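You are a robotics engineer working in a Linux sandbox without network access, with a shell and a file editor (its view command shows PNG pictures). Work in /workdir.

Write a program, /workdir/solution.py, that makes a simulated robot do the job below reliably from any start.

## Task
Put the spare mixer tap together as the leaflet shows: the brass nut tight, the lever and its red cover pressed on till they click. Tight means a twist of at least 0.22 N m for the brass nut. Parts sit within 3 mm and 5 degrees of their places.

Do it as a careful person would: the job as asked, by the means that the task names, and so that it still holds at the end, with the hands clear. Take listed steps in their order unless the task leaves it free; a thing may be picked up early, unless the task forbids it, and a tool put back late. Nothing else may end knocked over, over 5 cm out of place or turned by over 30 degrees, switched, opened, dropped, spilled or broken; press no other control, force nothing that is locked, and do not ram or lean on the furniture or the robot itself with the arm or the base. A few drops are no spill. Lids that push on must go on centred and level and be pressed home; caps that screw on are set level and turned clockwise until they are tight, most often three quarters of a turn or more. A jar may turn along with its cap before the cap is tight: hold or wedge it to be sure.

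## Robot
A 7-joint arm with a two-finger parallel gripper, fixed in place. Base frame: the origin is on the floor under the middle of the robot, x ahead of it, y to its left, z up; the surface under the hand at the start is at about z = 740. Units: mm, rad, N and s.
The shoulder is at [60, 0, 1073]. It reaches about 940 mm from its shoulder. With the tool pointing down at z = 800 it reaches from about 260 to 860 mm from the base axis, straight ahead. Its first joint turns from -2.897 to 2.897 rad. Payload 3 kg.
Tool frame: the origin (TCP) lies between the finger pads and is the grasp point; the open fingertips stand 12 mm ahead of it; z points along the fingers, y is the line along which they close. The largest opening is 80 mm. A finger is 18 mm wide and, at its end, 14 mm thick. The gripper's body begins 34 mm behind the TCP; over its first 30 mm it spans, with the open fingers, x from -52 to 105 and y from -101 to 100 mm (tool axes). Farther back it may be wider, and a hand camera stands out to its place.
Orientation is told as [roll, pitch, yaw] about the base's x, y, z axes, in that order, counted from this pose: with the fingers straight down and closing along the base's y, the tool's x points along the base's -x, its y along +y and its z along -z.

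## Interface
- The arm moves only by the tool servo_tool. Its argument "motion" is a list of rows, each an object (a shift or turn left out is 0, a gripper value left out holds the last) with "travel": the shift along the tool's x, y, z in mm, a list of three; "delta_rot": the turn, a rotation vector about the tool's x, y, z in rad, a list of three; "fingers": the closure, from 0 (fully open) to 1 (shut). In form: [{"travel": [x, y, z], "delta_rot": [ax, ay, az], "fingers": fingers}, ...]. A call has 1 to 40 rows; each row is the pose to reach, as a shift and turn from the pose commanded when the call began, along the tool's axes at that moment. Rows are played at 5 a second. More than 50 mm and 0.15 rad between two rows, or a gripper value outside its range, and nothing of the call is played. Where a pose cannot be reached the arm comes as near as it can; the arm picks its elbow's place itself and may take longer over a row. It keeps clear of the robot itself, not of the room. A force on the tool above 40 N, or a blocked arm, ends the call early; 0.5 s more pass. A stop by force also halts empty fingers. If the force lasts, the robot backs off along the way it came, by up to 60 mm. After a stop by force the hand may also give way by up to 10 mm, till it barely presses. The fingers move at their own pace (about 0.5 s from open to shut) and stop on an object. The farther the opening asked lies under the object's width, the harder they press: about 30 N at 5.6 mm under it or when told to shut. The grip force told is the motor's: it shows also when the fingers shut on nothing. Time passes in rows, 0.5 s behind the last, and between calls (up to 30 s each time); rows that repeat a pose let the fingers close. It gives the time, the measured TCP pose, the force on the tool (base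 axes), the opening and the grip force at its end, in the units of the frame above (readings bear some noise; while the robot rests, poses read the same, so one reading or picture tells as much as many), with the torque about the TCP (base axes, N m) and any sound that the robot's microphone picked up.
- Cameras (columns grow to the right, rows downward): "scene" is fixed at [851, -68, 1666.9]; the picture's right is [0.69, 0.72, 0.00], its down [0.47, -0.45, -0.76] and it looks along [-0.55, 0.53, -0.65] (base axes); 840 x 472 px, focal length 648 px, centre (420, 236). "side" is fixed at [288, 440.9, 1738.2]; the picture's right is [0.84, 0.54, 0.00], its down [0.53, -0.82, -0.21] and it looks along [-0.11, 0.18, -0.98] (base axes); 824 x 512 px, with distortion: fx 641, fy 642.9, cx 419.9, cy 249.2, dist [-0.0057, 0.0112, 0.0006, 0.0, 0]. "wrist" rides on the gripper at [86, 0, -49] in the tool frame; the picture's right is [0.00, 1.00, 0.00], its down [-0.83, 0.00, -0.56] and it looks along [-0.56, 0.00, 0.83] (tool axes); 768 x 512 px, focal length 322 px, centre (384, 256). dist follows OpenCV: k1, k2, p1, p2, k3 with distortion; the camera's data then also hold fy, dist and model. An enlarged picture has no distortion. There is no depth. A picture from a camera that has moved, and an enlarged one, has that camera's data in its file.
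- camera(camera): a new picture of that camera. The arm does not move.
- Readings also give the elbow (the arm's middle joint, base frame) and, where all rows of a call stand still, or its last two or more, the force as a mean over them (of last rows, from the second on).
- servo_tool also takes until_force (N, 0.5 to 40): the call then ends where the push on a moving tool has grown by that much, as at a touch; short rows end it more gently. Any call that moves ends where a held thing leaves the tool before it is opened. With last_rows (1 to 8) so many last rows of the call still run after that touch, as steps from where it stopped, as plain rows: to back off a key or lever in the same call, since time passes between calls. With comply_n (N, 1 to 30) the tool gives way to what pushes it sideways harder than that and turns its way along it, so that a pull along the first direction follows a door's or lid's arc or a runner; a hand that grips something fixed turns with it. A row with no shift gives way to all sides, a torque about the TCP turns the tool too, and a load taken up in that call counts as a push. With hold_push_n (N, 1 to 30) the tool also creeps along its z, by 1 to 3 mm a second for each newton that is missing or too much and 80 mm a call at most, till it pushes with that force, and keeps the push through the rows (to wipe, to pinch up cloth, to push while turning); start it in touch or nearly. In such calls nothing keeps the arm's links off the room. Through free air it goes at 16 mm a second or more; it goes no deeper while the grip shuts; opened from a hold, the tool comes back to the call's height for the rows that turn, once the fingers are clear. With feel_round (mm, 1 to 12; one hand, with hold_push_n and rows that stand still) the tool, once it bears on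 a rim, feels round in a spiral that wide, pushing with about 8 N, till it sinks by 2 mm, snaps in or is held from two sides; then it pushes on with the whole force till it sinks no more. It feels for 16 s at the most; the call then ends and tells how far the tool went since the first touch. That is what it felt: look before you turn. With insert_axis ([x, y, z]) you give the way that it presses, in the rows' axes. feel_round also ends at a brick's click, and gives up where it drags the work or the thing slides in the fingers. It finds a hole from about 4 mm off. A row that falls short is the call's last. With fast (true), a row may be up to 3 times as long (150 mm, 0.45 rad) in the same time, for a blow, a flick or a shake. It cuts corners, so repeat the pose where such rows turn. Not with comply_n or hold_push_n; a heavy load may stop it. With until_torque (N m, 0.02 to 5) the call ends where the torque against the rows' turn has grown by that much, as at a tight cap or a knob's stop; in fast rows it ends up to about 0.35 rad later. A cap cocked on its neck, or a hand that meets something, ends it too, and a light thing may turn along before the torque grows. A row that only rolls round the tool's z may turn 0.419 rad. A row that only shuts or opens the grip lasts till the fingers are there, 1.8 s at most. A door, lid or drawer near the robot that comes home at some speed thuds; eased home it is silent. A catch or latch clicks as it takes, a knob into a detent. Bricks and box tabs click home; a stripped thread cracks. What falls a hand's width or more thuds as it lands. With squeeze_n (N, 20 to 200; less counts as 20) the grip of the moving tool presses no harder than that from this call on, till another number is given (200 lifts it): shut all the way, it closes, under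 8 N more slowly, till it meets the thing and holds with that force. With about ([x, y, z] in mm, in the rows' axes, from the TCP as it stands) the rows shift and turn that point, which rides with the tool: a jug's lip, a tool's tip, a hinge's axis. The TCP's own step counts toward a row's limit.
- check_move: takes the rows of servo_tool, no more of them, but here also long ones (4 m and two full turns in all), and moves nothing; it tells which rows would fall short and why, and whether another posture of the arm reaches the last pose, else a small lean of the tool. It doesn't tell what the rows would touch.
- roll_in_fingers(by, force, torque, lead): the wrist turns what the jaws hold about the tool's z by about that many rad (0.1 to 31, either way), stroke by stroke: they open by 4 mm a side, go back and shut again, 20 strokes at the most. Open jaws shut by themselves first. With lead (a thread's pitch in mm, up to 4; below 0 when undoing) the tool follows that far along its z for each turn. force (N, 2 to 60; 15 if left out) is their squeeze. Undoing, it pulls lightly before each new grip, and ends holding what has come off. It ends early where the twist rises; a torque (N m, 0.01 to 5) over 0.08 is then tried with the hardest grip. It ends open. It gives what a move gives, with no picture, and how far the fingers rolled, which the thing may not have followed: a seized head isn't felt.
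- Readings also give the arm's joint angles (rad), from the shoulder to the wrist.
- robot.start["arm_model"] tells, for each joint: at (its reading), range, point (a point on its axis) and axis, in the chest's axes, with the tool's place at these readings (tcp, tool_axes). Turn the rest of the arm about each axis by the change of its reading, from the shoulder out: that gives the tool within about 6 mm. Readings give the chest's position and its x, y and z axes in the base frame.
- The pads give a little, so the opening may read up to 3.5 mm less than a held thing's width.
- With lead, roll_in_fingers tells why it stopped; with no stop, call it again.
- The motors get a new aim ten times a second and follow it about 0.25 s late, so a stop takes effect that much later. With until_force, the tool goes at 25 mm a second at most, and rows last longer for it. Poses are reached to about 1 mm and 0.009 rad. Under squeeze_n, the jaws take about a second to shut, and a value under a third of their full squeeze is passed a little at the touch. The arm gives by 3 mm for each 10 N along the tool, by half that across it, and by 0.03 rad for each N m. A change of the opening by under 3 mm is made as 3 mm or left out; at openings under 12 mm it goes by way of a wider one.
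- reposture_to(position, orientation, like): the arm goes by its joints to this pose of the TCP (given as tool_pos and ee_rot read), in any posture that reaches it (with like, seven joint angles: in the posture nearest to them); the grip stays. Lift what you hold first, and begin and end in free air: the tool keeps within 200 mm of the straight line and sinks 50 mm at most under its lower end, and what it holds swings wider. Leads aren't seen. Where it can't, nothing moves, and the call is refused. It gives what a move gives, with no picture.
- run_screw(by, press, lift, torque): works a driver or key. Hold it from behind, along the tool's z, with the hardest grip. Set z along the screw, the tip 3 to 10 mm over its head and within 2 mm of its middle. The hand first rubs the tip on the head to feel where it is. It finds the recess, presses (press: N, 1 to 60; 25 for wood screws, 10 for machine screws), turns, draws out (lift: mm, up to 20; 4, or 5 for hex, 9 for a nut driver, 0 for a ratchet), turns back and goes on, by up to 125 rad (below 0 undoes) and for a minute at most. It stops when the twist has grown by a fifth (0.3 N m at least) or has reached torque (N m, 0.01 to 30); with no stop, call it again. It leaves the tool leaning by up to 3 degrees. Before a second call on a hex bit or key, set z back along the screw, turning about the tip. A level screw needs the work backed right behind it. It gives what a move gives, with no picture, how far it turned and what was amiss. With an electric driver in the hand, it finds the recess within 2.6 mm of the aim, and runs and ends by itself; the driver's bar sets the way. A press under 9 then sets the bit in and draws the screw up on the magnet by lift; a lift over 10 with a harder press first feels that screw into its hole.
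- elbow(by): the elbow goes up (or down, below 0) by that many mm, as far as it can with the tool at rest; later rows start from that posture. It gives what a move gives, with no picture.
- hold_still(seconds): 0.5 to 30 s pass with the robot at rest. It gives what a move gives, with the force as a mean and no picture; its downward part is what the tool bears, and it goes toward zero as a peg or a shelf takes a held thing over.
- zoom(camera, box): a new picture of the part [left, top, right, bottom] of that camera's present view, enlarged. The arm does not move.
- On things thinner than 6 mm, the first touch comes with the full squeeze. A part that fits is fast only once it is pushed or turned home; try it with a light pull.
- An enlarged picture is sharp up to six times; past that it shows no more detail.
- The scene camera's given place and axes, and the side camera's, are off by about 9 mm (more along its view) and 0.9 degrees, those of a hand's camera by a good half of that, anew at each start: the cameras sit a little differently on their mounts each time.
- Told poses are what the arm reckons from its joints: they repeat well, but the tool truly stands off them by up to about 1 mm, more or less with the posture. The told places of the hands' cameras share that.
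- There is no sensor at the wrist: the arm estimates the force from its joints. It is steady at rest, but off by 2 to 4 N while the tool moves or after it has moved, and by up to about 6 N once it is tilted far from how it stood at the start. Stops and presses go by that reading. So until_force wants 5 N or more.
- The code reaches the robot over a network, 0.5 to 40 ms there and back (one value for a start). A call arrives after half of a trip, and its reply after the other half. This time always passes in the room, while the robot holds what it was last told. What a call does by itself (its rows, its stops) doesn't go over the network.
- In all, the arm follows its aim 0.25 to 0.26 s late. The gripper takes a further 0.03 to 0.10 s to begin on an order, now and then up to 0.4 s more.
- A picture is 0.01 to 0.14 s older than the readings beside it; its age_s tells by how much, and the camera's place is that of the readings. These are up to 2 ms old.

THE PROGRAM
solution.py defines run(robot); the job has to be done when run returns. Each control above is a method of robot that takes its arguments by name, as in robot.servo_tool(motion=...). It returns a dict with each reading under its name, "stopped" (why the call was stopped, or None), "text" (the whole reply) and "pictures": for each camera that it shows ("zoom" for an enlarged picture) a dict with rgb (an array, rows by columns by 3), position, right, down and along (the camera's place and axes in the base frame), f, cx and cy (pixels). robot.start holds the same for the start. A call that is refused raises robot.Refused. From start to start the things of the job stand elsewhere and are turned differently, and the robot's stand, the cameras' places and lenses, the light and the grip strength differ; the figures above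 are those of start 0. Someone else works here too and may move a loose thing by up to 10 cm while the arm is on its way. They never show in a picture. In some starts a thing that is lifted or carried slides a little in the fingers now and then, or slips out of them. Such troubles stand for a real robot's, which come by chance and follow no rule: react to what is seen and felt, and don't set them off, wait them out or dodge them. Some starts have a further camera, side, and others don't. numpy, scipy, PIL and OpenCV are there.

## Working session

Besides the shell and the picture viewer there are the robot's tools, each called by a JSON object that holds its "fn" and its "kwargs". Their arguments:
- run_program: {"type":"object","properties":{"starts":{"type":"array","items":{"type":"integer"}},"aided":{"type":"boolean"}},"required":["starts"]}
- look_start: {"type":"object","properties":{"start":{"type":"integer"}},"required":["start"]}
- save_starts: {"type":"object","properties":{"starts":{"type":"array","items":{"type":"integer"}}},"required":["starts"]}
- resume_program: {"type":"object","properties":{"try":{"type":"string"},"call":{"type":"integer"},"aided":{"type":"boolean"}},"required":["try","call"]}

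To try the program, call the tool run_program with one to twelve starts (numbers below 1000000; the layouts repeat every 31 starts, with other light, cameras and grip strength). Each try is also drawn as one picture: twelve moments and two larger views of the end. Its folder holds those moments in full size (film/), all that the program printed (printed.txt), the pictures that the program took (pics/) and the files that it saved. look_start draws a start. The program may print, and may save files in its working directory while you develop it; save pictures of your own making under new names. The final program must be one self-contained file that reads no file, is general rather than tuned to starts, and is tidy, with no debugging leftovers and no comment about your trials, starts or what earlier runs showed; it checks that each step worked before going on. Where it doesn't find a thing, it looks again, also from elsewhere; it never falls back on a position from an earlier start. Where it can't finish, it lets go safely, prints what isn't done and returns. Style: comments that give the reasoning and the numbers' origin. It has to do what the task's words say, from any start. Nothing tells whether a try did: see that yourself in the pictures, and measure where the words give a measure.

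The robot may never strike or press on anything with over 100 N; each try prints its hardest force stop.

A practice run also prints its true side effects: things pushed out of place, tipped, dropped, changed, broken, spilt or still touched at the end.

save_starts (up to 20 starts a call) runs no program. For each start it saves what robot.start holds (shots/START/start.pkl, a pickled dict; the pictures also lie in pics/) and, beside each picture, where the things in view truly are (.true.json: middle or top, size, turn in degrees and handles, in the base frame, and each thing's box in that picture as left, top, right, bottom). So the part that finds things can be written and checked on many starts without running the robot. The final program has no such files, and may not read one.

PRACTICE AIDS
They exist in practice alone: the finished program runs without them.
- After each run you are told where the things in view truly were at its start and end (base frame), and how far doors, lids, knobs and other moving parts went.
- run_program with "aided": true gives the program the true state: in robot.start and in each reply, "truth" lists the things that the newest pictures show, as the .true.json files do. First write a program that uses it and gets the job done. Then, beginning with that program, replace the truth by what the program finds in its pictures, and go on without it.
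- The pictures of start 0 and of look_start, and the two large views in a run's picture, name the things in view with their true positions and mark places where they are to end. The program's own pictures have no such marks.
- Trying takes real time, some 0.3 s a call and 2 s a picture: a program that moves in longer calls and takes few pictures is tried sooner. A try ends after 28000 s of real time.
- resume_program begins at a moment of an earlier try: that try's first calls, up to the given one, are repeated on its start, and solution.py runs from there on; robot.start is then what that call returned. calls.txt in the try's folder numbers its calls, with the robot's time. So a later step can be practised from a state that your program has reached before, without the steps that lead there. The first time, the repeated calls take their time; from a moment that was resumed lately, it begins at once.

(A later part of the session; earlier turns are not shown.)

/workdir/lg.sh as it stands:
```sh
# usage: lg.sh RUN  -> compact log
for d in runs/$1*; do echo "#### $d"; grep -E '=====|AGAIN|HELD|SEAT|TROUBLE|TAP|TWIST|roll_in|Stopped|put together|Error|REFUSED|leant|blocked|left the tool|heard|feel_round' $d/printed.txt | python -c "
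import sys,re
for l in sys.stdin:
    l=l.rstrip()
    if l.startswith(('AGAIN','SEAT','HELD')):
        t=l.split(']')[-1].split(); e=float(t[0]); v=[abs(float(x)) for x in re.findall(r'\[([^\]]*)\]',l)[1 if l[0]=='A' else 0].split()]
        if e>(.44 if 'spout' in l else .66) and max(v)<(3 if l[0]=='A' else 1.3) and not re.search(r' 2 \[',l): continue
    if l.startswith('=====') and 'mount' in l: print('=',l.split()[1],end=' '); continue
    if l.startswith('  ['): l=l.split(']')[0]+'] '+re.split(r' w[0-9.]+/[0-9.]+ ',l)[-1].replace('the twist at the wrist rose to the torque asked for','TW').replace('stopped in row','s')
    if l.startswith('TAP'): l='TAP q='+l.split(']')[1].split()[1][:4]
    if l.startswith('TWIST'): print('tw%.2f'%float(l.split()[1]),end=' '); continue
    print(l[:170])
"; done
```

```bash
cd /workdir; cat src/b_shapes.py; sh lg.sh 013
```

```text
# ------------------------------------------------------------------------------------------------ shapes

class Turned:
    """A solid of revolution.

    `outline` runs (radius, height) from the bottom outward, up and back in. `rims` are the indices of the
    corners that show as a crisp circle.
    """
    CELL = 0.25

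    def __init__(self, outline, stuff, rims=(), at=(0, 0, 0), axis=Z):
        self.outline, self.stuff, self.rims = np.array(outline, float), stuff, rims
        self.frame = Pose(turn_onto(Z, axis), at)
        self.low = self.outline[:, 1].min()
        cells = (self.outline - [0, self.low]) / self.CELL
        self.section = np.zeros(np.ceil(cells.max(0)[::-1]).astype(int) + 2, np.uint8)
        cv2.fillPoly(self.section, [np.round(cells).astype(np.int32)], 1)
        self.section = cv2.erode(self.section, None)        # so that a grazing line of sight passes

    def faces(self):
        """Each piece of the outline with its outward normal, as (radial, axial)."""
        for a, b in zip(self.outline, np.roll(self.outline, -1, 0)):
            if a[0] + b[0] > 0:
                yield a, b, unit([b[1] - a[1], a[0] - b[0]])

    def holds(self, points):
        q = self.frame.inv()(points)
        col = np.round(np.hypot(q[..., 0], q[..., 1]) / self.CELL).astype(int)
        row = np.round((q[..., 2] - self.low) / self.CELL).astype(int)
        rows, cols = self.section.shape
        return (row >= 0) & (self.section[np.clip(row, 0, rows - 1), np.minimum(col, cols - 1)] > 0)

    def skin(self, step):
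        points, normals = [], []
        for a, b, n in self.faces():
            count = max(1, round(np.linalg.norm(b - a) / step))
            for r, h in a + np.outer((np.arange(count) + 0.5) / count, b - a):
                out = ring(max(6, round(2 * np.pi * r / step)))
                points.append(r * out + h * Z)
                normals.append(n[0] * out + n[1] * Z)
        return self.frame(np.vstack(points)), np.vstack(normals) @ self.frame.R.T

    def edges(self, eye, up, step):
        """Points on the edges that a camera at `eye` may see, and the edges' directions there."""
        eye, up = self.frame.inv()(eye), up @ self.frame.R
        points, along = [np.zeros((0, 3))], [np.zeros((0, 3))]
        for r, h in self.outline[list(self.rims)]:
            out = ring(max(16, round(2 * np.pi * r / step)))
            points.append(r * out + h * Z)
            along.append(np.cross(Z, out))
        for a, b, n in self.faces():
            length = np.linalg.norm(b - a)
            if n[0] < 0.9 or length < 4:
                continue
            out = ring(360)
            normals = n[0] * out + n[1] * Z
            to_eye = unit(eye - (a[0] + b[0]) / 2 * out - (a[1] + b[1]) / 2 * Z)
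            facing = (normals * to_eye).sum(1)
            lines = np.sign(facing) != np.sign(np.roll(facing, 1))
            if self.stuff == 'chrome':
                # Chrome mirrors the bench below the horizon and the room above it. That border is sharper
                # than the outline. The bench's edge lies about 0.1 rad under the true horizon.
                rise = (2 * facing[:, None] * normals - to_eye) @ up + 0.1
                lines |= (np.sign(rise) != np.sign(np.roll(rise, 1))) & (facing > 0.25) & (abs(up[2]) < 0.6)
            count = max(2, round(length / step))
            profile = a + np.outer((np.arange(count) + 0.5) / count, b - a)
            for o in out[lines]:
                points.append(np.outer(profile[:, 0], o) + np.outer(profile[:, 1], Z))
                along.append(np.tile(unit((b - a)[0] * o + (b - a)[1] * Z), (count, 1)))
        return self.frame(np.vstack(points)), np.vstack(along) @ self.frame.R.T


class Block:
    """A box between two corners. Of its edges only those round its top are taken as crisp."""

    def __init__(self, low, high, stuff, frame=Pose(), rounding=0.0):
        self.half = (np.array(high, float) - low) / 2
        self.frame = frame @ Pose(t=np.array(low) + self.half)
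        self.stuff, self.rounding = stuff, rounding

    def holds(self, points):
        return (abs(self.frame.inv()(points)) < self.half - 0.3 * self.rounding).all(-1)

    def distance(self, points):
        beyond = abs(self.frame.inv()(points)) - self.half
        return np.linalg.norm(np.maximum(beyond, 0), axis=-1) + np.minimum(beyond.max(-1), 0)

    def skin(self, step):
        points, normals = [], []
        for k, side in itertools.product(range(3), (-1, 1)):
            ticks = [np.linspace(-h, h, max(2, round(2 * h / step) + 1)) for h in self.half]
            ticks[k] = [side * self.half[k]]
            points.append(np.stack(np.meshgrid(*ticks), -1).reshape(-1, 3))
            normals.append(np.tile(side * np.eye(3)[k], (len(points[-1]), 1)))
        return self.frame(np.vstack(points)), np.vstack(normals) @ self.frame.R.T

    def edges(self, eye, up, step):
        corners = (self.half - 0.3 * self.rounding) * [[-1, -1, 1], [1, -1, 1], [1, 1, 1], [-1, 1, 1]]
        return Lines(self.frame(np.stack([corners, np.roll(corners, -1, 0)], 1))).edges(eye, up, step)


class Lines:
    """Straight edges without a body."""

    def __init__(self, ends):
        self.ends = np.array(ends, float)

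    def holds(self, points):
        return np.zeros(points.shape[:-1], bool)

    def edges(self, eye, up, step):
        points, along = [], []
        for a, b in self.ends:
            count = max(2, round(np.linalg.norm(b - a) / step))
            points.append(a + np.outer((np.arange(count) + 0.5) / count, b - a))
            along.append(np.tile(unit(b - a), (count, 1)))
        return np.vstack(points), np.vstack(along)


def ring(count):
    angles = np.arange(count) * 2 * np.pi / count
    return np.c_[np.cos(angles), np.sin(angles), np.zeros(count)]


def rod(start, end, radius, stuff):
    span = np.array(end, float) - start
    length = np.linalg.norm(span)
    return Turned([(0, 0), (radius, 0), (radius, length), (0, length)], stuff, at=start, axis=span)


def washer(inner, outer, height, stuff):
    return Turned([(inner, 0), (outer, 0), (outer, height), (inner, height)], stuff, rims=(0, 1, 2, 3))


class Shape:
    """A rigid thing made of solids, with points spread over its surface."""
    SIGHT = np.r_[0.9:12:0.9, 12:60:2.4, 60:160:5]       # where a line of sight is tested for cover

    def __init__(self, *solids, step=3.0):
        self.solids = solids
        bodies = [s for s in solids if not isinstance(s, Lines)]
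        skins = [s.skin(step) for s in bodies]
        points, normals = (np.vstack(v) for v in zip(*skins))
        stuff = np.concatenate([[s.stuff] * len(p) for s, (p, _) in zip(bodies, skins)])
        bare = ~self.holds(points + 0.8 * normals)
        self.points, self.normals, self.stuff = points[bare], normals[bare], stuff[bare]
        self.middle, self.size = (self.points.min(0) + self.points.max(0)) / 2, np.ptp(self.points, axis=0)

    def holds(self, points):
        return np.any([s.holds(points) for s in self.solids], 0)

    def hides(self, points, eye):
        return self.holds(points[:, None] + unit(eye - points)[:, None] * self.SIGHT[:, None]).any(1)

    def edges(self, eye, up, step):
        points, along = (np.vstack(v) for v in zip(*[s.edges(eye, up, step) for s in self.solids]))
        seen = ~self.hides(points, eye)
        return points[seen], along[seen]


# The kit's sizes were measured with the hand camera. Each part's origin is the middle of its bottom face,
# z is up as it sits in the tap, and the spout's pipe and the lever's handle point along -x.
PLATE_TOP, POST_TOP = 10.0, 115.0
BODY = Shape(
    Turned([(0, PLATE_TOP), (20.55, PLATE_TOP), (20.55, 100), (20.55, 113.8), (17.85, 114), (17.85, 85), (0, 85)],
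           'brass', rims=(2, 3, 4)),
    Block((-50, -50, 0), (50, 50, 10.6), 'dark', rounding=0.5),
    Block((-72, -12.2, 0), (-49.5, 12.2, 1.7), 'chrome'), Block((49.5, -12.2, 0), (72, 12.2, 1.7), 'chrome'), step=4.0)

SHAPES = {
    'base seal': Shape(washer(21.3, 28.45, 5, 'black')),
    'plinth ring': Shape(Turned([(21.3, 0), (29.8, 0), (28.1, 13.7), (21.3, 13.7)], 'chrome', rims=(1, 2, 3))),
    'slip ring': Shape(washer(21.1, 28.1, 5, 'white')),
    'spout': Shape(
        Turned([(21.1, 0), (27.5, 0), (27.5, 55), (21.1, 55)], 'chrome', rims=(0, 1, 2, 3)),
        rod((-26, 0, 26), (-143, 0, 76.5), 9.8, 'chrome'), rod((-143, 0, 76.5), (-158, 0, 76), 9.8, 'chrome'),
        rod((-158, 0, 76), (-164, 0, 63), 9.8, 'chrome'), rod((-164, 0, 63), (-164, 0, 50), 9.8, 'chrome'),
        Turned([(0, 40), (11.5, 40), (11.5, 51), (0, 51)], 'chrome', rims=(1, 2), at=(-164, 0, 0))),
    'cartridge': Shape(
        Turned([(0, 0), (16.5, 0), (17.4, 0.9), (17.4, 33.7), (0, 33.7)], 'blue', rims=(2, 3)),
        Turned([(0, 33.7), (11.55, 33.7), (11.55, 48.8), (10.5, 49.8), (0, 49.8)], 'white', rims=(1, 2)),
        Turned([(0, 49.8), (4.5, 49.8), (4.5, 66.8), (3.5, 67.8), (0, 67.8)], 'white', rims=(1, 3)), step=2.0),
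    'brass nut': Shape(Turned([(21, 0), (24.85, 0), (24.85, 16), (24.2, 16.8), (12.25, 16.8), (12.25, 11.6),
                               (21, 11.6)], 'brass', rims=(0, 1, 3, 4, 5))),
    'dome cover': Shape(Turned([(26.5, 0), (28.7, 0), (28.7, 24), (27.3, 29), (24, 33), (18.5, 35.3), (12.7, 36.1),
                                (12.7, 33.8), (22, 31), (26.5, 24)], 'chrome', rims=(0, 1, 6))),
    'lever': Shape(
        Turned([(0, 0), (22, 0), (21, 22), (18, 25), (0, 25)], 'chrome', rims=(1, 2, 3)),
        Turned([(0, 25), (3.8, 25), (3.8, 30), (2.8, 31), (0, 31)], 'brass', rims=(3,)),
        Block((-80, -8.9, -6.5), (0, 8.9, 0), 'chrome', Pose(turn(Y * 0.18), (-18, 0, 20.8)), rounding=2.0), step=2.5),
    'red cover': Shape(Turned([(0, 0), (8.9, 0), (8.9, 9.8), (6, 13), (0, 13)], 'red', rims=(1, 2, 3)), step=2.0),
}

LEAFLET = ('base seal', 'plinth ring', 'slip ring', 'spout', 'slip ring', 'cartridge', 'brass nut', 'dome cover',
           'lever', 'red cover')

# A place to grip: a cylinder by its middle, axis, half length and width. `offset` shifts it along the fingers'
# line: the rubber seal goes oval in a grip across it, so it is taken by its wall.
Hold = namedtuple('Hold', 'middle axis half width offset', defaults=(0.0,))

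# How a part goes on: it is taken by its first hold with the TCP at one of `heights` over its bottom. Its bottom
# is then `over` the bench when it clears the tap, meets what guides it at `entry`, and is let go at `release`.
Recipe = namedtuple('Recipe', 'holds heights over entry release')
RECIPES = {
    'base seal': Recipe([Hold(Z * 2.5, Z, 2.5, 9, 23.9)], (14,), POST_TOP, POST_TOP, 110),
    # The hand's face lies 34 behind the TCP, so a ring can be carried only some 40 down the post.
    'plinth ring': Recipe([Hold(Z * 7, Z, 7, 58.5)], (14.5,), POST_TOP, POST_TOP, 72),
    'slip ring': Recipe([Hold(Z * 2.5, Z, 2.5, 56.2)], (9.5, 12.8), POST_TOP, POST_TOP, 77),
    'spout': Recipe([Hold(Z * 27.5, Z, 27.5, 55), Hold(np.array([-62, 0, 41.5]), unit([-117, 0, 50.5]), 24, 19.6)],
                    (48,), POST_TOP, POST_TOP, 36),
    'cartridge': Recipe([Hold(Z * 42, Z, 8, 23.1), Hold(Z * 17, Z, 16, 34.8)], (48,), POST_TOP, POST_TOP, 83),
    'brass nut': Recipe([Hold(Z * 8, Z, 8, 49.7)], (16,), 153, 124, 107),
    'dome cover': Recipe([Hold(Z * 12, Z, 12, 57.4)], (26,), 153, 124, 94),
    'lever': Recipe([Hold(Z * 11, Z, 11, 43), Hold(Z * 28, Z, 3, 7.6)], (18,), 153, 153, 130),
    'red cover': Recipe([Hold(Z * 5, Z, 5, 17.8)], (14,), 167, 167, 157),
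}
# Where each part's bottom ends up over the bench, in the leaflet's order: the sum of the heights below it.
SEATS = (12, 17, 31.8, 37, 93, 85, 106.7, 97.2, 136.4, 161.4)

# What else stands on the bench. The rings start on the board's rail, the spout at times on its two pegs.
BOARD_TOP, RAIL_TOP = 12.0, 20.0
BOARD = Shape(Block((-85, -135, 0), (85, 135, BOARD_TOP), 'dark'), Block((37, -120, BOARD_TOP), (53, 120, RAIL_TOP), 'dark'),
              Turned([(0, 12), (19, 12), (19, 52), (0, 52)], 'dark', rims=(2,), at=(-45, -90, 0)),
              Turned([(0, 12), (9, 12), (9, 52), (0, 52)], 'dark', rims=(2,), at=(-45, 74, 0)), step=5.0)
POT = Shape(Turned([(0, 0), (27.5, 0), (27.5, 95), (25, 95), (25, 4), (0, 4)], 'teal', rims=(1, 2, 3)), step=5.0)
KNOB = Shape(Turned([(0, 0), (7, 2), (12, 9), (12, 16), (7, 23), (0, 25)], 'teal'), step=4.0)


def finger_edges(opening):
    """The crisp edges of both fingers as the hand camera sees them, in the tool frame."""
    ends = np.array([[(7.6, 1.5, 10.1), (7.6, 13, 10.1)],         # outline of the tip
                     [(8.4, 9.3, -5), (7.7, 9.6, 8.5)],           # black pad against white finger
                     [(-8.7, 0.8, -5.7), (-8.7, 7.3, -5.7)],      # far edge of the pad's back
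                     [(-8.7, -0.1, -5), (-8.7, -0.1, 0)],               # far edge of the pad's face
                     [(-7.5, 8.05, -5.9), (7, 8.05, -5.9)]])        # pad's back against the finger
    ends = ends + [0, opening / 2, 0]
    return Lines(np.vstack([ends, ends * [1, -1, 1]]))


def finger_blocks(opening):
    """Pads and shanks of both fingers in the tool frame: 18 wide, 14 thick, ending 12 past the TCP."""
    blocks = []
    for side in (1, -1):
        for inner, outer, half, back, front in ((0, 14.5, 9, -7, 12), (8, 26, 10.5, -36, -7)):
            y = sorted(side * (opening / 2 + np.array([inner, outer])))
            blocks.append(Block((-half, y[0], back), (half, y[1], front), 'black'))
    return blocks

#### runs/013_start12
TAP q=0.84
= 0 HELD base seal [-1.31 -0.01 -0.31] [ 0.92 -0.43 -0.  ] 0.91
= 1 = 2 ===== 3 spout [355.65 331.91 770.94] [-59.56  -5.02  40.45] 35.6
===== 3 spout [362.41 465.65 746.66] [ 0.54 -1.31 48.49] 71
===== 3 lever [230.13 435.99 740.  ] [ 0.27  0.27 19.06] 59
AGAIN lever [217.54 516.39 739.99] [ 1.65 -2.73 -0.01] [ 0.  0. -0.] 0.11 0.00021975715935695916
TROUBLE the lever isn't where it was
===== 3 red cover [537.44 426.21 740.18] [ 0.1   0.73 14.24] 33.8
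= 3 = 4 = 5 = 6   [213] fingers rolled: 17.977 | strokes: 7
  [220] fingers rolled: 1.117 | strokes: 3 | stopped: TW
tw-0.11 tw0.01 tw-0.07 tw0.54 = 7 = 8   [296] heard: snap | s 18: FORCE
= 9   [316] heard: snap | s 13: FORCE
The tap is put together.
#### runs/013_start13
TAP q=0.79
= 0 SEAT base seal 1 [-0.51 -0.17 -0.74] [ 0.17 -0.33 -0.  ] 0.2 0.041621096432209015
SEAT base seal 2 [-0.06 -0.1  -0.74] [ 0.13 -0.03  0.  ] 0.21 0.11470311135053635
SEAT base seal 2 [ 0.23  0.95 95.06] [-12.61   5.02   0.33] 0.31 0.1677171140909195
SEAT base seal 2 [-0.51  0.26 92.78] [-16.62   9.16   2.16] 0.33 0.23077532649040222
SEAT base seal 2 [ 0.24  0.06 84.  ] [ 0.17 -0.53  0.02] 0.35 0.609115481376648
SEAT base seal 2 [ 0.44 -0.02 70.84] [-3.44 -7.87  0.24] 0.84 0.9408948421478271
SEAT base seal 2 [ 0.46 -0.01 70.69] [-3.53 -7.88  0.08] 0.83 0.9361189603805542
SEAT base seal 2 [ 0.46  0.   70.56] [-3.54 -7.85  0.02] 0.84 0.9289753437042236
SEAT base seal 2 [ 0.47  0.01 70.43] [-3.54 -7.85 -0.07] 0.83 0.9211597442626953
SEAT base seal 2 [ 0.48  0.03 70.32] [-3.51 -7.85 -0.31] 0.83 0.9165469408035278
SEAT base seal 2 [ 2.55 -0.6  52.  ] [-3.05  5.18 -0.18] 0.29 0.5095003843307495
SEAT base seal 2 [-2.5   4.05 44.08] [-12.03  -0.85   0.2 ] 0.27 0.4186796545982361
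SEAT base seal 2 [ 0.27 -0.74 32.19] [ 0.12 -8.59  0.27] 0.2 0.2734958529472351
SEAT base seal 2 [ 1.84  1.28 25.21] [ 0.35 -7.44 -0.  ] 0.18 0.2621486485004425
SEAT base seal 2 [ 2.59  2.07 21.72] [-0.44 -6.82  0.11] 0.18 0.22380317747592926
SEAT base seal 2 [ 3.9   3.68 14.13] [ 0.04 -4.53 -0.1 ] 0.17 0.2188008576631546
SEAT base seal 2 [5.52 4.88 4.83] [ 4.33 -4.05  0.07] 0.19 0.23377704620361328
Stopped: the base seal hangs on the tap where the fingers can't take it. Not done: base seal, plinth ring, slip ring, spout, slip ring, cartridge, brass nut, dome cover, 
#### runs/013_start2
TAP q=0.83
= 0   [40] heard: thud
===== 1 plinth ring [229.11 427.79 740.  ] [ 0.27  0.27 14.06] 74.5
= 1 = 2 ===== 3 spout [-22.95 437.03 767.47] [-50.38  -5.02  36.48] 35.6
===== 3 spout [-95.52 411.13 746.66] [-0.18 -1.4  60.49] 71
===== 3 slip ring [229.09 427.8  741.51] [ 0.19  0.34 12.06] 72.2
===== 3 red cover [471.82 463.47 740.  ] [-0. -0. 13.] 33.8
= 3 = 4 = 5 = 6   [218] fingers rolled: 17.802 | strokes: 7
  [225] fingers rolled: 1.466 | strokes: 3 | stopped: TW
tw-0.42 tw0.02 tw-0.76 tw-0.39 = 7 = 8   [293] heard: snap | s 15: FORCE
= 9   [316] heard: snap | s 15: FORCE
The tap is put together.
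#### runs/013_start5
Stopped: the arm doesn't get to where it has to. Not done: base seal, plinth ring, slip ring, spout, slip ring, cartridge, brass nut, dome cover, lever, red cover.
#### runs/013_start7
TAP q=0.81
= 0   [35] heard: thud
= 1 = 2 ===== 3 red cover [688.74 119.5  740.  ] [ 0.13  1.01 15.53] 33.8
= 3 = 4 = 5 = 6   [169] fingers rolled: 17.977 | strokes: 7
  [176] fingers rolled: 2.845 | strokes: 4 | stopped: TW
tw0.04 tw-0.20 tw0.20 tw-0.02 = 7 = 8   [244] heard: snap | s 12: FORCE
= 9   [273] heard: snap | s 14: FORCE
The tap is put together.
#### runs/013_start8
TAP q=0.75
= 0 = 1 = 2 ===== 3 red cover [530.42 433.94 740.18] [ 0.28  0.68 14.24] 33.8
= 3 AGAIN spout [-101.17  604.87  758.75] [-1.55  2.5   0.86] [ 0.02 -0.07 -0.01] 0.42 0.9191319942474365
HELD spout [0.87 0.07 0.31] [ 0.09 -0.94 -0.42] 0.25
HELD spout [8.93 0.26 2.3 ] [-0.12  8.91  0.79] 0.4
TROUBLE the spout doesn't show in the fingers as it should
= 3 AGAIN spout [238.04 425.73 748.26] [ 5.87 -0.4   1.61] [-0.02 -0.02  0.06] 0.49 0.43497973680496216
TROUBLE the spout isn't where it was
= 3 = 4 = 5 = 6   [190] fingers rolled: 17.802 | strokes: 7
  [195] fingers rolled: 2.548 | strokes: 5 | stopped: TW
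tw-0.18 tw-0.04 tw0.28 = 7 = 8   [260] heard: snap | s 16: FORCE
= 9   [278] heard: snap | s 14: FORCE
The tap is put together.
```

```bash
cd /workdir; for s in 2 7; do echo "#### $s"; awk '/fingers rolled/{f=1} /===== 7/{f=0} f' runs/013_start$s/printed.txt | grep -v miss | cut -c1-230; done
```

```text
#### 2
  [218] t474.2 roll_in_fingers by=18.0,force=20,torque=0.3,lead=1.5 [180.4 667.4 863.4] [0.012 0.004 -0.712] F[-0.9 2.5 -0.8] T[-0.07 -0.27 0.17] w73.8/0.0 fingers rolled: 17.802 | strokes: 7
  [219] t475.3 3  [180.4 667.4 863.4] [0.012 0.004 -0.712] F[-1.0 2.5 -0.7] T[-0.08 -0.28 0.16] w65.8/0.0 
  [220] t480.4 23  [180.9 667.9 863.3] [0.014 0.005 2.138] F[-0.7 -0.9 -0.1] T[0.08 -0.3 0.12] w65.8/0.0 
  [221] t481.4 elbow by=400 [181.1 667.8 864.0] [0.014 0.003 2.138] F[-0.6 0.6 -0.6] T[-0.05 -0.27 0.1] w65.8/0.1 out of reach approached as far as the arm can: row 1
  [222] t482.4 2  [179.7 667.8 862.7] [0.005 0.004 2.138] F[-1.5 1.0 -0.9] T[-0.08 -0.21 0.21] w65.8/0.1 
  [223] t483.3 2  [180.4 668.6 862.7] [-0.004 0.002 2.138] F[-0.2 0.8 -0.1] T[-0.14 -0.13 0.21] w65.8/0.0 
  [224] t484.2 2  [180.7 667.9 862.6] [-0.001 -0.007 2.146] F[0.2 0.6 0.3] T[-0.07 -0.16 0.24] w65.8/0.1 
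  [225] t500.8 roll_in_fingers by=4,force=20,torque=0.3,lead=1.5 [179.6 667.6 862.7] [0.0 -0.007 0.672] F[-1.9 1.2 -0.9] T[-0.18 -0.2 -0.08] w75.0/0.0 fingers rolled: 1.466 | strokes: 3 | stopped: the twist at the wrist rose to th
  [226] t502.2 3  [179.6 667.6 862.7] [0.0 -0.007 0.672] F[-1.9 1.2 -0.9] T[-0.19 -0.2 -0.08] w66.0/0.0 
  [227] t505.3 13  [180.1 667.5 862.9] [0.0 -0.004 2.209] F[0.8 -0.4 0.0] T[-0.03 0.04 0.09] w66.0/0.1 
  [228] t506.4 elbow by=400 [179.9 667.8 862.8] [0.0 -0.005 2.209] F[-1.9 1.4 -1.1] T[-0.14 -0.5 -0.01] w66.0/0.2 out of reach approached as far as the arm can: row 1
  [229] t507.6 3  [179.9 667.7 862.5] [0.0 -0.004 2.209] F[-1.9 1.4 -1.3] T[-0.14 -0.5 -0.02] w66.0/0.0 
  [230] t508.5 2  [179.9 667.7 862.6] [0.0 -0.004 2.209] F[-1.9 1.5 -1.3] T[-0.15 -0.49 -0.02] w66.0/0.0 
  [231] t509.9 3 squeeze_n=200 [180.1 667.9 862.4] [0.0 -0.005 2.211] F[-2.1 -1.8 0.2] T[0.3 -0.73 0.22] w48.6/41.5 
  [232] t510.8 13 until_torque=0.5 [180.1 667.9 862.4] [0.0 -0.005 2.18] F[-0.6 0.0 -0.5] T[0.47 -0.73 -0.46] w48.6/42.6 stopped in row 2: the torque grew by the amount asked; the commanded pose is now the measured one
  [233] t512.1 3  [180.1 667.9 862.4] [0.0 -0.005 2.19] F[-0.1 -0.1 0.0] T[0.05 -0.27 -0.04] w65.6/0.0 
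TWIST -0.42000000000000004
  [234] t513.2 3  [180.1 667.9 862.4] [0.0 -0.005 2.19] F[-0.1 -0.1 0.2] T[0.04 -0.27 -0.04] w65.6/0.0 
  [235] t514.2 2  [180.0 667.9 862.4] [0.0 -0.005 2.213] F[-0.2 0.3 -0.2] T[-0.02 -0.18 0.06] w65.6/0.0 
  [236] t515.5 3 squeeze_n=200 [180.1 667.9 862.3] [0.0 -0.004 2.211] F[-0.6 1.7 -1.3] T[0.41 -0.67 -0.14] w48.6/42.3 
  [237] t516.6 13 until_torque=0.5 [180.0 668.0 862.3] [0.0 -0.005 2.14] F[-0.8 -0.7 0.1] T[-0.14 0.17 0.05] w48.6/42.0 stopped in row 3: the torque grew by the amount asked; the commanded pose is now the measured one
  [238] t517.9 3  [180.0 668.0 862.3] [0.0 -0.005 2.157] F[0.2 -0.2 -1.7] T[-0.05 -0.11 0.03] w65.6/0.0 
TWIST 0.020000000000000004
  [239] t519.0 3  [180.0 668.0 862.3] [0.0 -0.005 2.157] F[0.2 -0.2 -1.6] T[-0.05 -0.11 0.03] w65.6/0.1 
  [240] t520.0 2  [179.8 668.1 862.4] [0.0 -0.005 2.208] F[1.9 -0.8 -1.2] T[0.13 -0.07 0.21] w65.6/0.0 
  [241] t520.9 2  [180.5 667.7 862.6] [-0.002 0.004 2.206] F[0.8 0.9 -2.5] T[-0.15 -0.1 0.02] w65.6/0.0 
  [242] t522.2 3 squeeze_n=200 [180.3 667.6 862.5] [0.0 0.005 2.203] F[-1.0 0.0 -2.0] T[0.3 -0.65 -0.17] w49.0/41.9 
  [243] t523.2 13 until_torque=0.5 [180.7 667.1 862.4] [0.0 0.003 2.136] F[-0.8 1.5 -1.0] T[-0.53 0.29 -0.55] w48.6/40.7 stopped in row 3: the torque grew by the amount asked; the commanded pose is now the measured one
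  [244] t524.6 3  [180.8 667.1 862.4] [0.0 0.003 2.154] F[-0.9 0.9 -1.8] T[-0.13 0.03 0.21] w65.6/0.0 
TWIST -0.76
  [245] t525.7 3  [180.8 667.1 862.4] [0.0 0.003 2.154] F[-1.0 1.1 -1.7] T[-0.14 0.02 0.2] w65.6/0.0 
  [246] t526.6 2  [180.6 667.1 862.4] [0.0 0.004 2.213] F[0.3 0.2 -1.3] T[-0.03 0.0 0.17] w65.6/0.1 
  [247] t527.6 2  [180.5 668.4 862.6] [0.0 0.004 2.213] F[-1.5 -0.9 -1.5] T[0.01 -0.15 0.24] w65.6/0.0 
  [248] t528.9 3 squeeze_n=200 [180.0 668.0 862.9] [0.0 0.006 2.213] F[1.0 2.0 -1.0] T[-0.49 0.17 -0.12] w49.0/42.2 
  [249] t530.1 13 until_torque=0.5 [180.0 668.0 862.8] [0.0 0.005 2.126] F[-2.0 -0.9 -0.8] T[0.28 -0.72 -0.16] w48.6/40.6 stopped in row 3: the torque grew by the amount asked; the commanded pose is now the measured one
  [250] t531.4 3  [180.0 667.9 862.8] [0.0 0.005 2.136] F[-0.3 0.4 -1.4] T[-0.15 -0.18 0.23] w65.6/0.1 
TWIST -0.39
  [251] t532.7 3  [180.0 667.9 862.8] [0.0 0.005 2.136] F[-0.4 0.5 -1.5] T[-0.16 -0.19 0.23] w71.7/0.1 
  [252] t534.9 8  [180.1 667.8 923.0] [0.0 0.005 2.136] F[0.6 1.3 -0.7] T[-0.13 0.1 0.19] w71.7/0.0 
#### 7
  [169] t362.7 roll_in_fingers by=18.0,force=20,torque=0.3,lead=1.5 [456.7 486.5 864.1] [0.014 0.009 -1.396] F[-1.3 1.2 0.5] T[-0.32 -0.26 0.07] w74.9/0.1 fingers rolled: 17.977 | strokes: 7
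  [170] t364.2 3  [456.7 486.5 864.1] [0.014 0.009 -1.396] F[-1.3 1.0 0.4] T[-0.3 -0.27 0.08] w65.7/0.0 
  [171] t369.3 23  [457.2 486.9 863.7] [0.018 0.012 1.461] F[-0.6 1.7 0.4] T[-0.13 -0.17 -0.16] w65.7/0.0 
  [172] t370.2 2  [456.0 487.1 862.9] [-0.003 -0.002 1.459] F[-0.3 0.2 1.6] T[0.22 -0.22 0.06] w65.7/0.1 
  [173] t371.1 2  [457.0 486.6 861.8] [-0.003 0.0 1.459] F[-0.9 -0.1 0.9] T[0.05 -0.31 -0.01] w65.7/0.1 
  [174] t372.0 2  [457.2 486.7 863.0] [0.005 -0.004 1.468] F[-1.3 1.0 0.4] T[-0.07 -0.2 -0.1] w65.7/0.0 
  [175] t372.9 2  [456.3 487.0 863.2] [-0.001 0.007 1.459] F[-0.3 1.2 0.4] T[-0.07 -0.25 0.15] w65.7/0.0 
  [176] t400.4 roll_in_fingers by=4,force=20,torque=0.3,lead=1.5 [457.2 487.3 863.4] [0.002 0.005 1.382] F[0.4 1.6 0.6] T[-0.1 -0.15 0.01] w75.2/0.0 fingers rolled: 2.845 | strokes: 4 | stopped: the twist at the wrist rose to the 
  [177] t401.7 3  [457.2 487.3 863.4] [0.002 0.005 1.382] F[0.4 1.7 0.5] T[-0.11 -0.15 0.01] w65.3/0.1 
  [178] t403.0 4  [457.3 487.1 863.3] [0.002 0.007 1.763] F[0.6 2.1 1.3] T[-0.17 0.01 0.01] w65.3/0.0 
  [179] t403.9 2  [457.6 487.0 862.4] [-0.004 0.0 1.761] F[0.1 2.4 0.5] T[-0.12 -0.22 0.02] w65.3/0.1 
  [180] t404.8 2  [455.9 486.5 863.4] [0.005 -0.005 1.761] F[-0.4 0.9 0.7] T[-0.22 -0.34 -0.05] w65.3/0.0 
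  [181] t405.7 2  [456.8 487.2 862.2] [0.001 0.007 1.761] F[-0.6 -0.3 0.5] T[-0.2 -0.27 0.09] w65.3/0.1 
  [182] t406.8 3  [456.8 487.2 862.2] [0.001 0.007 1.761] F[-0.5 -0.5 0.4] T[-0.19 -0.26 0.09] w65.3/0.1 
  [183] t407.7 2  [456.8 487.2 862.2] [0.002 0.007 1.803] F[-0.4 -1.2 -0.2] T[0.09 -0.21 -0.04] w65.3/0.2 
  [184] t409.0 3 squeeze_n=200 [457.0 487.3 862.2] [0.002 0.007 1.801] F[-1.3 -0.7 0.3] T[-0.12 -0.06 -0.08] w49.5/30.9 
  [185] t410.4 13 until_torque=0.5 [457.0 487.3 862.2] [0.002 0.007 1.67] F[-1.3 -0.7 1.8] T[-0.07 0.12 -0.12] w49.2/30.5 stopped in row 3: the torque grew by the amount asked; the commanded pose is now the measured one
  [186] t411.7 3  [457.0 487.3 862.1] [0.001 0.007 1.679] F[-0.4 -1.2 -0.1] T[0.0 -0.25 -0.16] w66.0/0.0 
TWIST 0.04000000000000001
  [187] t412.8 3  [457.1 487.3 862.2] [0.001 0.007 1.679] F[-0.7 -1.5 0.1] T[0.04 -0.28 -0.15] w66.0/0.0 
  [188] t413.7 2  [456.9 487.4 862.3] [0.002 0.007 1.791] F[1.5 0.9 -0.7] T[-0.07 -0.02 -0.05] w66.0/0.1 
  [189] t414.6 2  [456.8 486.4 862.4] [-0.004 0.0 1.789] F[-1.4 0.9 -2.1] T[0.17 -0.35 -0.01] w66.0/0.0 
  [190] t415.9 3 squeeze_n=200 [457.2 486.6 862.5] [-0.002 0.0 1.789] F[-0.3 2.1 -1.4] T[-0.07 -0.01 -0.11] w49.5/31.1 
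  [191] t417.2 13 until_torque=0.5 [457.2 486.9 862.4] [0.002 0.0 1.654] F[-0.4 1.6 0.6] T[-0.17 0.12 -0.04] w49.2/30.1 stopped in row 3: the torque grew by the amount asked; the commanded pose is now the measured one
  [192] t418.6 3  [457.2 486.9 862.4] [0.002 0.0 1.663] F[-0.3 1.3 -0.4] T[-0.15 -0.12 0.16] w66.0/0.1 
TWIST -0.2
  [193] t419.7 3  [457.2 486.9 862.4] [0.002 0.0 1.663] F[-0.5 1.6 -0.4] T[-0.18 -0.14 0.17] w66.0/0.0 
  [194] t420.6 2  [457.2 486.9 862.5] [0.002 0.002 1.784] F[0.2 0.7 0.4] T[-0.02 -0.21 0.14] w66.0/0.0 
  [195] t421.9 3 squeeze_n=200 [457.1 486.9 862.4] [0.002 0.002 1.784] F[-0.1 0.2 1.5] T[-0.06 0.02 0.29] w49.5/31.0 
  [196] t425.8 13 until_torque=0.5 [457.3 487.1 862.2] [0.002 0.002 1.094] F[0.2 0.6 1.0] T[0.09 -0.07 0.31] w49.5/30.6 
  [197] t427.1 3  [457.3 487.1 862.3] [0.002 0.002 1.086] F[-0.9 0.3 1.7] T[0.23 -0.21 0.11] w65.3/0.1 
TWIST 0.2
  [198] t428.2 3  [457.3 487.1 862.2] [0.002 0.002 1.086] F[-0.9 0.2 1.6] T[0.25 -0.21 0.11] w65.3/0.1 
  [199] t430.1 7  [457.1 487.1 862.1] [0.0 0.003 1.74] F[-0.4 -0.1 0.5] T[0.0 -0.24 -0.13] w65.3/0.0 
  [200] t431.0 2  [457.0 486.0 863.2] [0.0 0.002 1.74] F[0.4 -0.7 0.6] T[0.28 -0.14 -0.25] w65.3/0.1 
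  [201] t431.9 2  [456.1 487.4 862.2] [0.0 0.002 1.738] F[-0.1 -0.2 0.3] T[0.12 -0.21 -0.02] w65.3/0.0 
  [202] t432.8 2  [457.1 486.7 862.6] [0.002 -0.005 1.74] F[0.1 0.7 -0.1] T[-0.11 -0.19 0.16] w65.3/0.1 
  [203] t434.1 3 squeeze_n=200 [457.2 486.7 862.6] [0.002 -0.005 1.74] F[-0.7 0.4 0.7] T[-0.13 -0.32 0.26] w49.2/31.1 
  [204] t438.0 13 until_torque=0.5 [457.4 486.8 862.4] [0.002 -0.007 1.051] F[0.1 2.2 0.5] T[-0.31 -0.33 -0.03] w49.2/31.0 
  [205] t439.3 3  [457.4 486.8 862.5] [0.002 -0.007 1.04] F[-0.5 1.8 0.2] T[-0.17 -0.21 -0.01] w65.3/0.0 
TWIST -0.019999999999999997
  [206] t440.4 3  [457.4 486.8 862.5] [0.002 -0.007 1.04] F[-0.5 1.9 0.3] T[-0.18 -0.2 -0.01] w71.3/0.2 
  [207] t442.5 8  [457.0 486.7 922.8] [0.002 -0.007 1.04] F[0.9 -0.4 0.7] T[0.14 -0.15 -0.2] w71.3/0.1 
```

```bash
cd /workdir; ls runs; ls runs/013_start7; ls exp; cat exp/*nut* 2>/dev/null | head -80
```

```text
002_start0
003_start0
004_start9
005_start9
006_start0
006_start1
006_start3
006_start4
007_start3
008_start3
009_start10
009_start11
009_start12
009_start13
009_start14
009_start15
009_start2
009_start5
009_start6
009_start7
009_start8
009_start9
010_start3
010_start8
011_start0
011_start1
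011_start6
011_start9
012_start1
013_start12
013_start13
013_start2
013_start5
013_start7
013_start8
calls.txt
film
film.png
log.pkl
pics
printed.txt
solution.py
dev.py
e1.py
e2.py
e3.py
e4.py
e5.py
e6.py
e7.py
e8.py
spy.py
xlib.py
```

```bash
cd /workdir; cat runs/012_start1/printed.txt | grep -v '^ *$' | grep -v miss | cut -c1-250 | head -120; cat exp/e8.py
```

```text
[{'name': 'brass nut', 'centre': [180.0, 618.0, 856.0], 'size': [50.0, 50.0, 17.0], 'yaw': -52.0, 'tilt': 0, 'foot_top_z': [847.0, 864.0]}]
tool [180.9 617.9 863.7] -2.286730688078809 [1.747, 0.546, -0.389, 1.925, 0.326, 0.702, 2.072]
gripped 29.0 [0.13, 0.18, -0.13] (-52.0, [180.0, 618.0, 856.0])
1 turned 0.25 [0.14, 0.04, -0.01] [ 2.5 -1.3 -2.1] 29.0 49.4 (-67.0, [180.0, 618.0, 856.0]) None None
2 turned 0.50 [0.05, -0.11, 0.12] [ 0.5  0.5 -1.3] 29.0 49.4 (-81.0, [180.0, 618.0, 856.0]) None None
3 turned 0.75 [-0.13, -0.09, -0.06] [ 0.3  1.2 -1.6] 28.6 49.4 (-95.0, [180.0, 618.0, 855.0]) None None
4 turned 1.00 [-0.09, -0.02, -0.01] [-0.5 -0.7 -0.5] 28.6 49.4 (-110.0, [180.0, 618.0, 855.0]) None None
5 turned 1.25 [-0.15, 0.02, 0.37] [ 0.1 -0.7  1. ] 28.2 49.0 (-116.0, [180.0, 618.0, 855.0]) None None
6 turned 1.50 [0.52, 0.07, 0.32] [-1.1  0.3 -0.7] 29.4 49.4 (-118.0, [180.0, 618.0, 855.0]) None None
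7 turned 1.74 [-0.36, 0.27, 0.32] [ 0.3  0.9 -0.2] 27.4 48.6 (-118.0, [180.0, 618.0, 855.0]) None None
8 turned 2.00 [0.33, 0.01, -0.09] [ 0.6  2.1 -1.7] 28.7 49.8 (-123.0, [180.0, 618.0, 855.0]) None None
9 turned 2.24 [-0.08, 0.27, 0.25] [ 0.5  1.7 -1.6] 27.4 48.6 (-123.0, [180.0, 618.0, 855.0]) None None
10 turned 2.51 [0.0, -0.11, 0.27] [ 1.3  2.3 -1.8] 28.9 49.4 (-123.0, [180.0, 618.0, 855.0]) None None
11 turned 2.74 [0.14, -0.1, 0.27] [ 0.3  1.2 -2.2] 28.5 49.0 (-123.0, [180.0, 618.0, 855.0]) None None
12 turned 3.00 [-0.18, 0.17, 0.3] [ 2.6  0.4 -1.3] 27.8 49.0 (-123.0, [180.0, 618.0, 855.0]) None None
13 turned 3.25 [0.11, 0.22, 0.16] [ 3.   0.9 -0.5] 28.8 49.0 (-123.0, [180.0, 618.0, 855.0]) None None
14 turned 3.50 [0.09, 0.15, 0.23] [ 3.  -0.5 -1.1] 29.4 49.4 (-123.0, [180.0, 618.0, 855.0]) None None
15 turned 3.76 [0.14, 0.11, -0.2] [ 3.4 -1.5 -0.8] 28.3 49.0 (-123.0, [180.0, 618.0, 855.0]) None None
16 turned 3.99 [0.33, 0.17, 0.28] [ 2.5 -3.1 -2. ] 28.2 49.4 (-123.0, [180.0, 618.0, 855.0]) None None
17 turned 4.25 [0.35, 0.08, 0.23] [ 0.6 -2.6 -1.5] 28.9 49.0 (-123.0, [180.0, 618.0, 855.0]) None None
18 turned 4.50 [0.22, -0.15, -0.01] [ 0.6 -5.9 -0.5] 29.2 49.0 (-123.0, [180.0, 618.0, 855.0]) None None
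open [0.22, -0.06, 0.02] (-123.0, [180.0, 618.0, 855.0])

def run(robot):
    spy = Spy(robot); spy.quiet = True
    arm = Arm(spy)
    def nut():
        r = spy.zoom(camera='wrist', box=[200, 200, 568, 445])
        t = [t for t in r['truth'] if 'nut' in t['name']]
        return t
    print(nut())
    def yaw():
        t = nut(); return (t[0].get('turn', t[0].get('yaw')), t[0].get('middle', t[0].get('centre'))) if t else None
    print('tool', arm.tool.t, swing_of(arm.tool), arm.reply['joint angles'])
    c = np.array([180.6, 618.0, arm.tool.t[2]])
    arm.go(hand_pose(c, 3.2)); arm.settle(hand_pose(c, 3.2))
    arm.grip(0, squeeze_n=200)
    print('gripped', arm.reply['gripper_force'], arm.reply['wrist_torque'], yaw())
    t0 = arm.tool
    for k in range(1, 19):
        g = Pose(turn(-Z * 0.25 * k) @ t0.R, t0.t - Z * 1.5 * min(.25 * k, 1.5) / 6.283)
        arm.play([arm.tool.toward(g, .5), g, g, g])
        print(k, 'turned %.2f' % (swing_of(t0) - swing_of(arm.tool)), arm.reply['wrist_torque'], arm.force, arm.reply['gripper_force'], arm.opening, yaw(), arm.reply.get('heard'), arm.stopped)
    arm.grip(70); print('open', arm.reply['wrist_torque'], yaw())
```

```bash
cd /workdir; for d in runs/011* runs/010* runs/013_start12 runs/013_start8; do echo "#### $d"; awk '/fingers rolled/{f=1} /===== 7/{f=0} f' $d/printed.txt | grep -E 'roll_in|until_torque|TWIST|squeeze' | sed -E 's/\[[-0-9. ]+\] \[[-0-9.]+ [-0-9.]+ ([-0-9.]+)\] F\[[^]]*\]/yaw\1/' | cut -c1-200; done
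```

```text
#### runs/011_start0
  [206] t446.4 roll_in_fingers by=24,force=20,torque=0.32,lead=1.5 yaw-0.979 T[0.06 0.42 -0.08] w74.6/0.1 fingers rolled: 17.977 | strokes: 7
  [207] t477.4 roll_in_fingers by=24,force=20,torque=0.32,lead=1.5 yaw0.021 T[0.01 0.47 -0.14] w74.8/0.2 fingers rolled: 2.915 | strokes: 3 | stopped: the twist at the wrist rose to the torque asked f
  [208] t489.9 roll_in_fingers by=24,force=20,torque=0.32,lead=1.5 yaw0.021 T[0.17 0.4 -0.05] w74.0/0.1 fingers rolled: 0.0 | strokes: 2 | stopped: the twist at the wrist rose to the torque asked for
  [209] t552.2 roll_in_fingers by=-23.892,force=20,lead=-1.5 yaw-1.192 T[0.12 0.52 -0.06] w73.6/0.0 fingers rolled: -14.504 | strokes: 6
  [227] t584.5 3 squeeze_n=60 yaw1.312 T[0.16 0.55 -0.02] w49.4/29.5 
  [244] t610.8 3 squeeze_n=60 yaw1.318 T[0.18 0.38 -0.01] w48.8/29.8 
  [263] t639.0 3 squeeze_n=60 yaw1.316 T[0.31 0.43 -0.13] w48.8/30.1 
  [279] t664.0 3 squeeze_n=60 yaw1.313 T[0.0 0.51 -0.06] w48.8/30.1 
  [296] t690.3 3 squeeze_n=60 yaw1.312 T[0.18 0.29 -0.06] w49.2/29.6 
  [310] t713.5 3 squeeze_n=60 yaw1.314 T[0.21 0.66 -0.06] w48.8/29.8 
  [325] t741.5 3 squeeze_n=60 yaw1.311 T[0.11 0.54 0.06] w49.0/30.3 
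  [339] t764.8 3 squeeze_n=60 yaw1.305 T[0.0 0.59 -0.01] w48.8/30.1 
  [353] t788.1 3 squeeze_n=60 yaw1.309 T[0.25 0.5 -0.11] w48.8/29.9 
  [370] t814.2 3 squeeze_n=60 yaw1.307 T[0.24 0.69 -0.1] w48.8/30.0 
  [386] t839.1 3 squeeze_n=60 yaw1.316 T[0.04 0.37 -0.06] w48.8/29.8 
  [400] t862.4 3 squeeze_n=60 yaw1.311 T[0.28 0.7 -0.05] w48.8/29.9 
  [415] t886.2 3 squeeze_n=60 yaw1.311 T[0.18 0.46 0.15] w48.8/29.7 
  [435] t914.6 3 squeeze_n=60 yaw1.316 T[0.05 0.69 0.03] w48.8/29.6 
  [455] t943.2 3 squeeze_n=60 yaw1.316 T[0.06 0.62 0.0] w48.8/30.3 
#### runs/011_start1
  [210] t451.1 roll_in_fingers by=24,force=20,torque=0.32,lead=1.5 yaw-0.909 T[0.26 0.09 -0.12] w74.9/0.1 fingers rolled: 17.977 | strokes: 7
  [211] t486.6 roll_in_fingers by=24,force=20,torque=0.32,lead=1.5 yaw1.815 T[0.18 0.02 -0.03] w75.6/0.1 fingers rolled: 3.211 | strokes: 4 | stopped: the twist at the wrist rose to the torque asked f
  [212] t503.1 roll_in_fingers by=24,force=20,torque=0.32,lead=1.5 yaw2.016 T[-0.08 0.17 -0.04] w74.5/0.2 fingers rolled: 0.785 | strokes: 2 | stopped: the twist at the wrist rose to the torque asked 
  [213] t551.5 roll_in_fingers by=24,force=20,torque=0.32,lead=1.5 yaw2.337 T[0.08 -0.06 0.11] w74.9/0.0 fingers rolled: 6.004 | strokes: 6 | stopped: the twist at the wrist rose to the torque asked f
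  [214] t590.7 roll_in_fingers by=24,force=20,torque=0.32,lead=1.5 yaw2.316 T[0.12 0.13 -0.15] w73.7/0.0 fingers rolled: 6.283 | strokes: 5 | stopped: the twist at the wrist rose to the torque asked f
  [215] t669.1 roll_in_fingers by=24,force=20,torque=0.32,lead=1.5 yaw-3.072 T[-0.11 0.05 0.13] w73.3/0.0 fingers rolled: 7.295 | strokes: 10
  [216] t743.4 roll_in_fingers by=-31,force=20,lead=-1.5 yaw-0.956 T[0.21 0.2 0.0] w74.9/0.0 fingers rolled: -14.678 | strokes: 7
#### runs/011_start6
  [203] t443.2 roll_in_fingers by=24,force=20,torque=0.32,lead=1.5 yaw-0.983 T[0.25 -0.2 0.04] w74.6/0.0 fingers rolled: 17.977 | strokes: 7
  [204] t478.8 roll_in_fingers by=24,force=20,torque=0.32,lead=1.5 yaw2.177 T[0.14 0.12 0.04] w74.9/0.0 fingers rolled: 3.142 | strokes: 4 | stopped: the twist at the wrist rose to the torque asked fo
  [205] t491.3 roll_in_fingers by=24,force=20,torque=0.32,lead=1.5 yaw2.189 T[0.27 -0.17 0.1] w73.9/0.1 fingers rolled: 0.0 | strokes: 2 | stopped: the twist at the wrist rose to the torque asked for
#### runs/011_start9
  [198] t426.4 roll_in_fingers by=24,force=20,torque=0.32,lead=1.5 yaw-0.999 T[-0.13 -0.04 0.14] w74.6/0.0 fingers rolled: 17.977 | strokes: 7
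  [199] t462.9 roll_in_fingers by=24,force=20,torque=0.32,lead=1.5 yaw2.322 T[-0.02 0.11 0.17] w75.5/0.1 fingers rolled: 3.648 | strokes: 4 | stopped: the twist at the wrist rose to the torque asked f
  [200] t486.3 roll_in_fingers by=24,force=20,torque=0.32,lead=1.5 yaw1.127 T[0.02 -0.26 0.26] w74.4/0.1 fingers rolled: 1.047 | strokes: 4 | stopped: the twist at the wrist rose to the torque asked f
  [201] t504.3 roll_in_fingers by=24,force=20,torque=0.32,lead=1.5 yaw-0.428 T[-0.09 -0.06 0.09] w74.1/0.0 fingers rolled: 1.466 | strokes: 3 | stopped: the twist at the wrist rose to the torque asked
  [202] t527.9 roll_in_fingers by=24,force=20,torque=0.32,lead=1.5 yaw1.569 T[-0.17 -0.05 0.14] w74.1/0.0 fingers rolled: 0.593 | strokes: 3 | stopped: the twist at the wrist rose to the torque asked 
#### runs/010_start3
  [191] t420.9 roll_in_fingers by=24,force=20,torque=0.3,lead=1.5 yaw-2.511 T[0.01 0.0 0.05] w73.7/0.1 fingers rolled: 17.977 | strokes: 7
  [192] t443.9 roll_in_fingers by=24,force=20,torque=0.3,lead=1.5 yaw-0.676 T[-0.01 0.02 -0.04] w73.9/0.1 fingers rolled: 1.117 | strokes: 3 | stopped: the twist at the wrist rose to the torque asked 
#### runs/010_start8
  [163] t339.2 roll_in_fingers by=24,force=20,torque=0.3,lead=1.5 yaw-0.707 T[-0.1 0.08 -0.11] w74.5/0.1 fingers rolled: 17.802 | strokes: 7
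  [164] t387.9 roll_in_fingers by=24,force=20,torque=0.3,lead=1.5 yaw-1.967 T[-0.18 0.02 -0.03] w74.8/0.1 fingers rolled: 4.189 | strokes: 6 | stopped: the twist at the wrist rose to the torque asked 
#### runs/013_start12
  [213] t464.5 roll_in_fingers by=18.0,force=20,torque=0.3,lead=1.5 yaw-0.913 T[0.08 -0.07 -0.06] w74.4/0.1 fingers rolled: 17.977 | strokes: 7
  [220] t489.1 roll_in_fingers by=4,force=20,torque=0.3,lead=1.5 yaw0.843 T[0.03 -0.02 -0.06] w74.4/0.2 fingers rolled: 1.117 | strokes: 3 | stopped: the twist at the wrist rose to the torque asked fo
  [230] t501.3 3 squeeze_n=200 yaw2.269 T[0.05 0.29 0.32] w48.8/29.7 
  [231] t502.2 13 until_torque=0.5 yaw2.259 T[-0.08 0.21 -0.18] w49.0/30.1 stopped in row 2: the torque grew by the amount asked; the commanded pose is now the measured one
TWIST -0.10999999999999999
  [239] t510.5 3 squeeze_n=200 yaw2.278 T[0.03 0.11 0.05] w48.8/30.3 
  [240] t511.4 13 until_torque=0.5 yaw2.269 T[-0.21 0.23 -0.02] w48.9/29.3 stopped in row 2: the torque grew by the amount asked; the commanded pose is now the measured one
TWIST 0.009999999999999998
  [248] t519.7 3 squeeze_n=200 yaw2.272 T[0.18 -0.42 0.16] w48.8/29.7 
  [249] t520.6 13 until_torque=0.5 yaw2.264 T[0.28 -0.32 -0.04] w48.9/30.4 stopped in row 2: the torque grew by the amount asked; the commanded pose is now the measured one
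TWIST -0.07
  [253] t525.2 3 squeeze_n=200 yaw2.276 T[0.35 -0.32 0.18] w48.8/30.3 
  [254] t529.1 13 until_torque=0.5 yaw1.587 T[0.14 -0.16 0.43] w49.1/30.2 
TWIST 0.54
#### runs/013_start8
  [190] t416.8 roll_in_fingers by=18.0,force=20,torque=0.3,lead=1.5 yaw-0.704 T[-0.06 0.07 -0.2] w75.5/0.1 fingers rolled: 17.802 | strokes: 7
  [195] t450.7 roll_in_fingers by=4,force=20,torque=0.3,lead=1.5 yaw-0.82 T[-0.05 0.3 -0.17] w74.5/0.1 fingers rolled: 2.548 | strokes: 5 | stopped: the twist at the wrist rose to the torque asked for
  [207] t467.9 3 squeeze_n=200 yaw2.335 T[-0.21 0.29 -0.11] w49.0/29.3 
  [208] t468.7 13 until_torque=0.5 yaw2.318 T[0.03 -0.04 -0.28] w49.0/28.8 stopped in row 2: the torque grew by the amount asked; the commanded pose is now the measured one
TWIST -0.18000000000000002
  [213] t474.5 3 squeeze_n=200 yaw2.358 T[0.12 -0.04 -0.07] w49.0/29.7 
  [214] t475.3 13 until_torque=0.5 yaw2.337 T[-0.02 -0.17 -0.1] w49.0/28.5 stopped in row 2: the torque grew by the amount asked; the commanded pose is now the measured one
TWIST -0.04000000000000001
  [218] t479.9 3 squeeze_n=200 yaw2.225 T[0.24 -0.06 0.09] w49.3/28.8 
  [219] t484.2 13 until_torque=0.5 yaw1.537 T[-0.04 0.31 0.08] w49.3/29.5 
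TWIST 0.28
```

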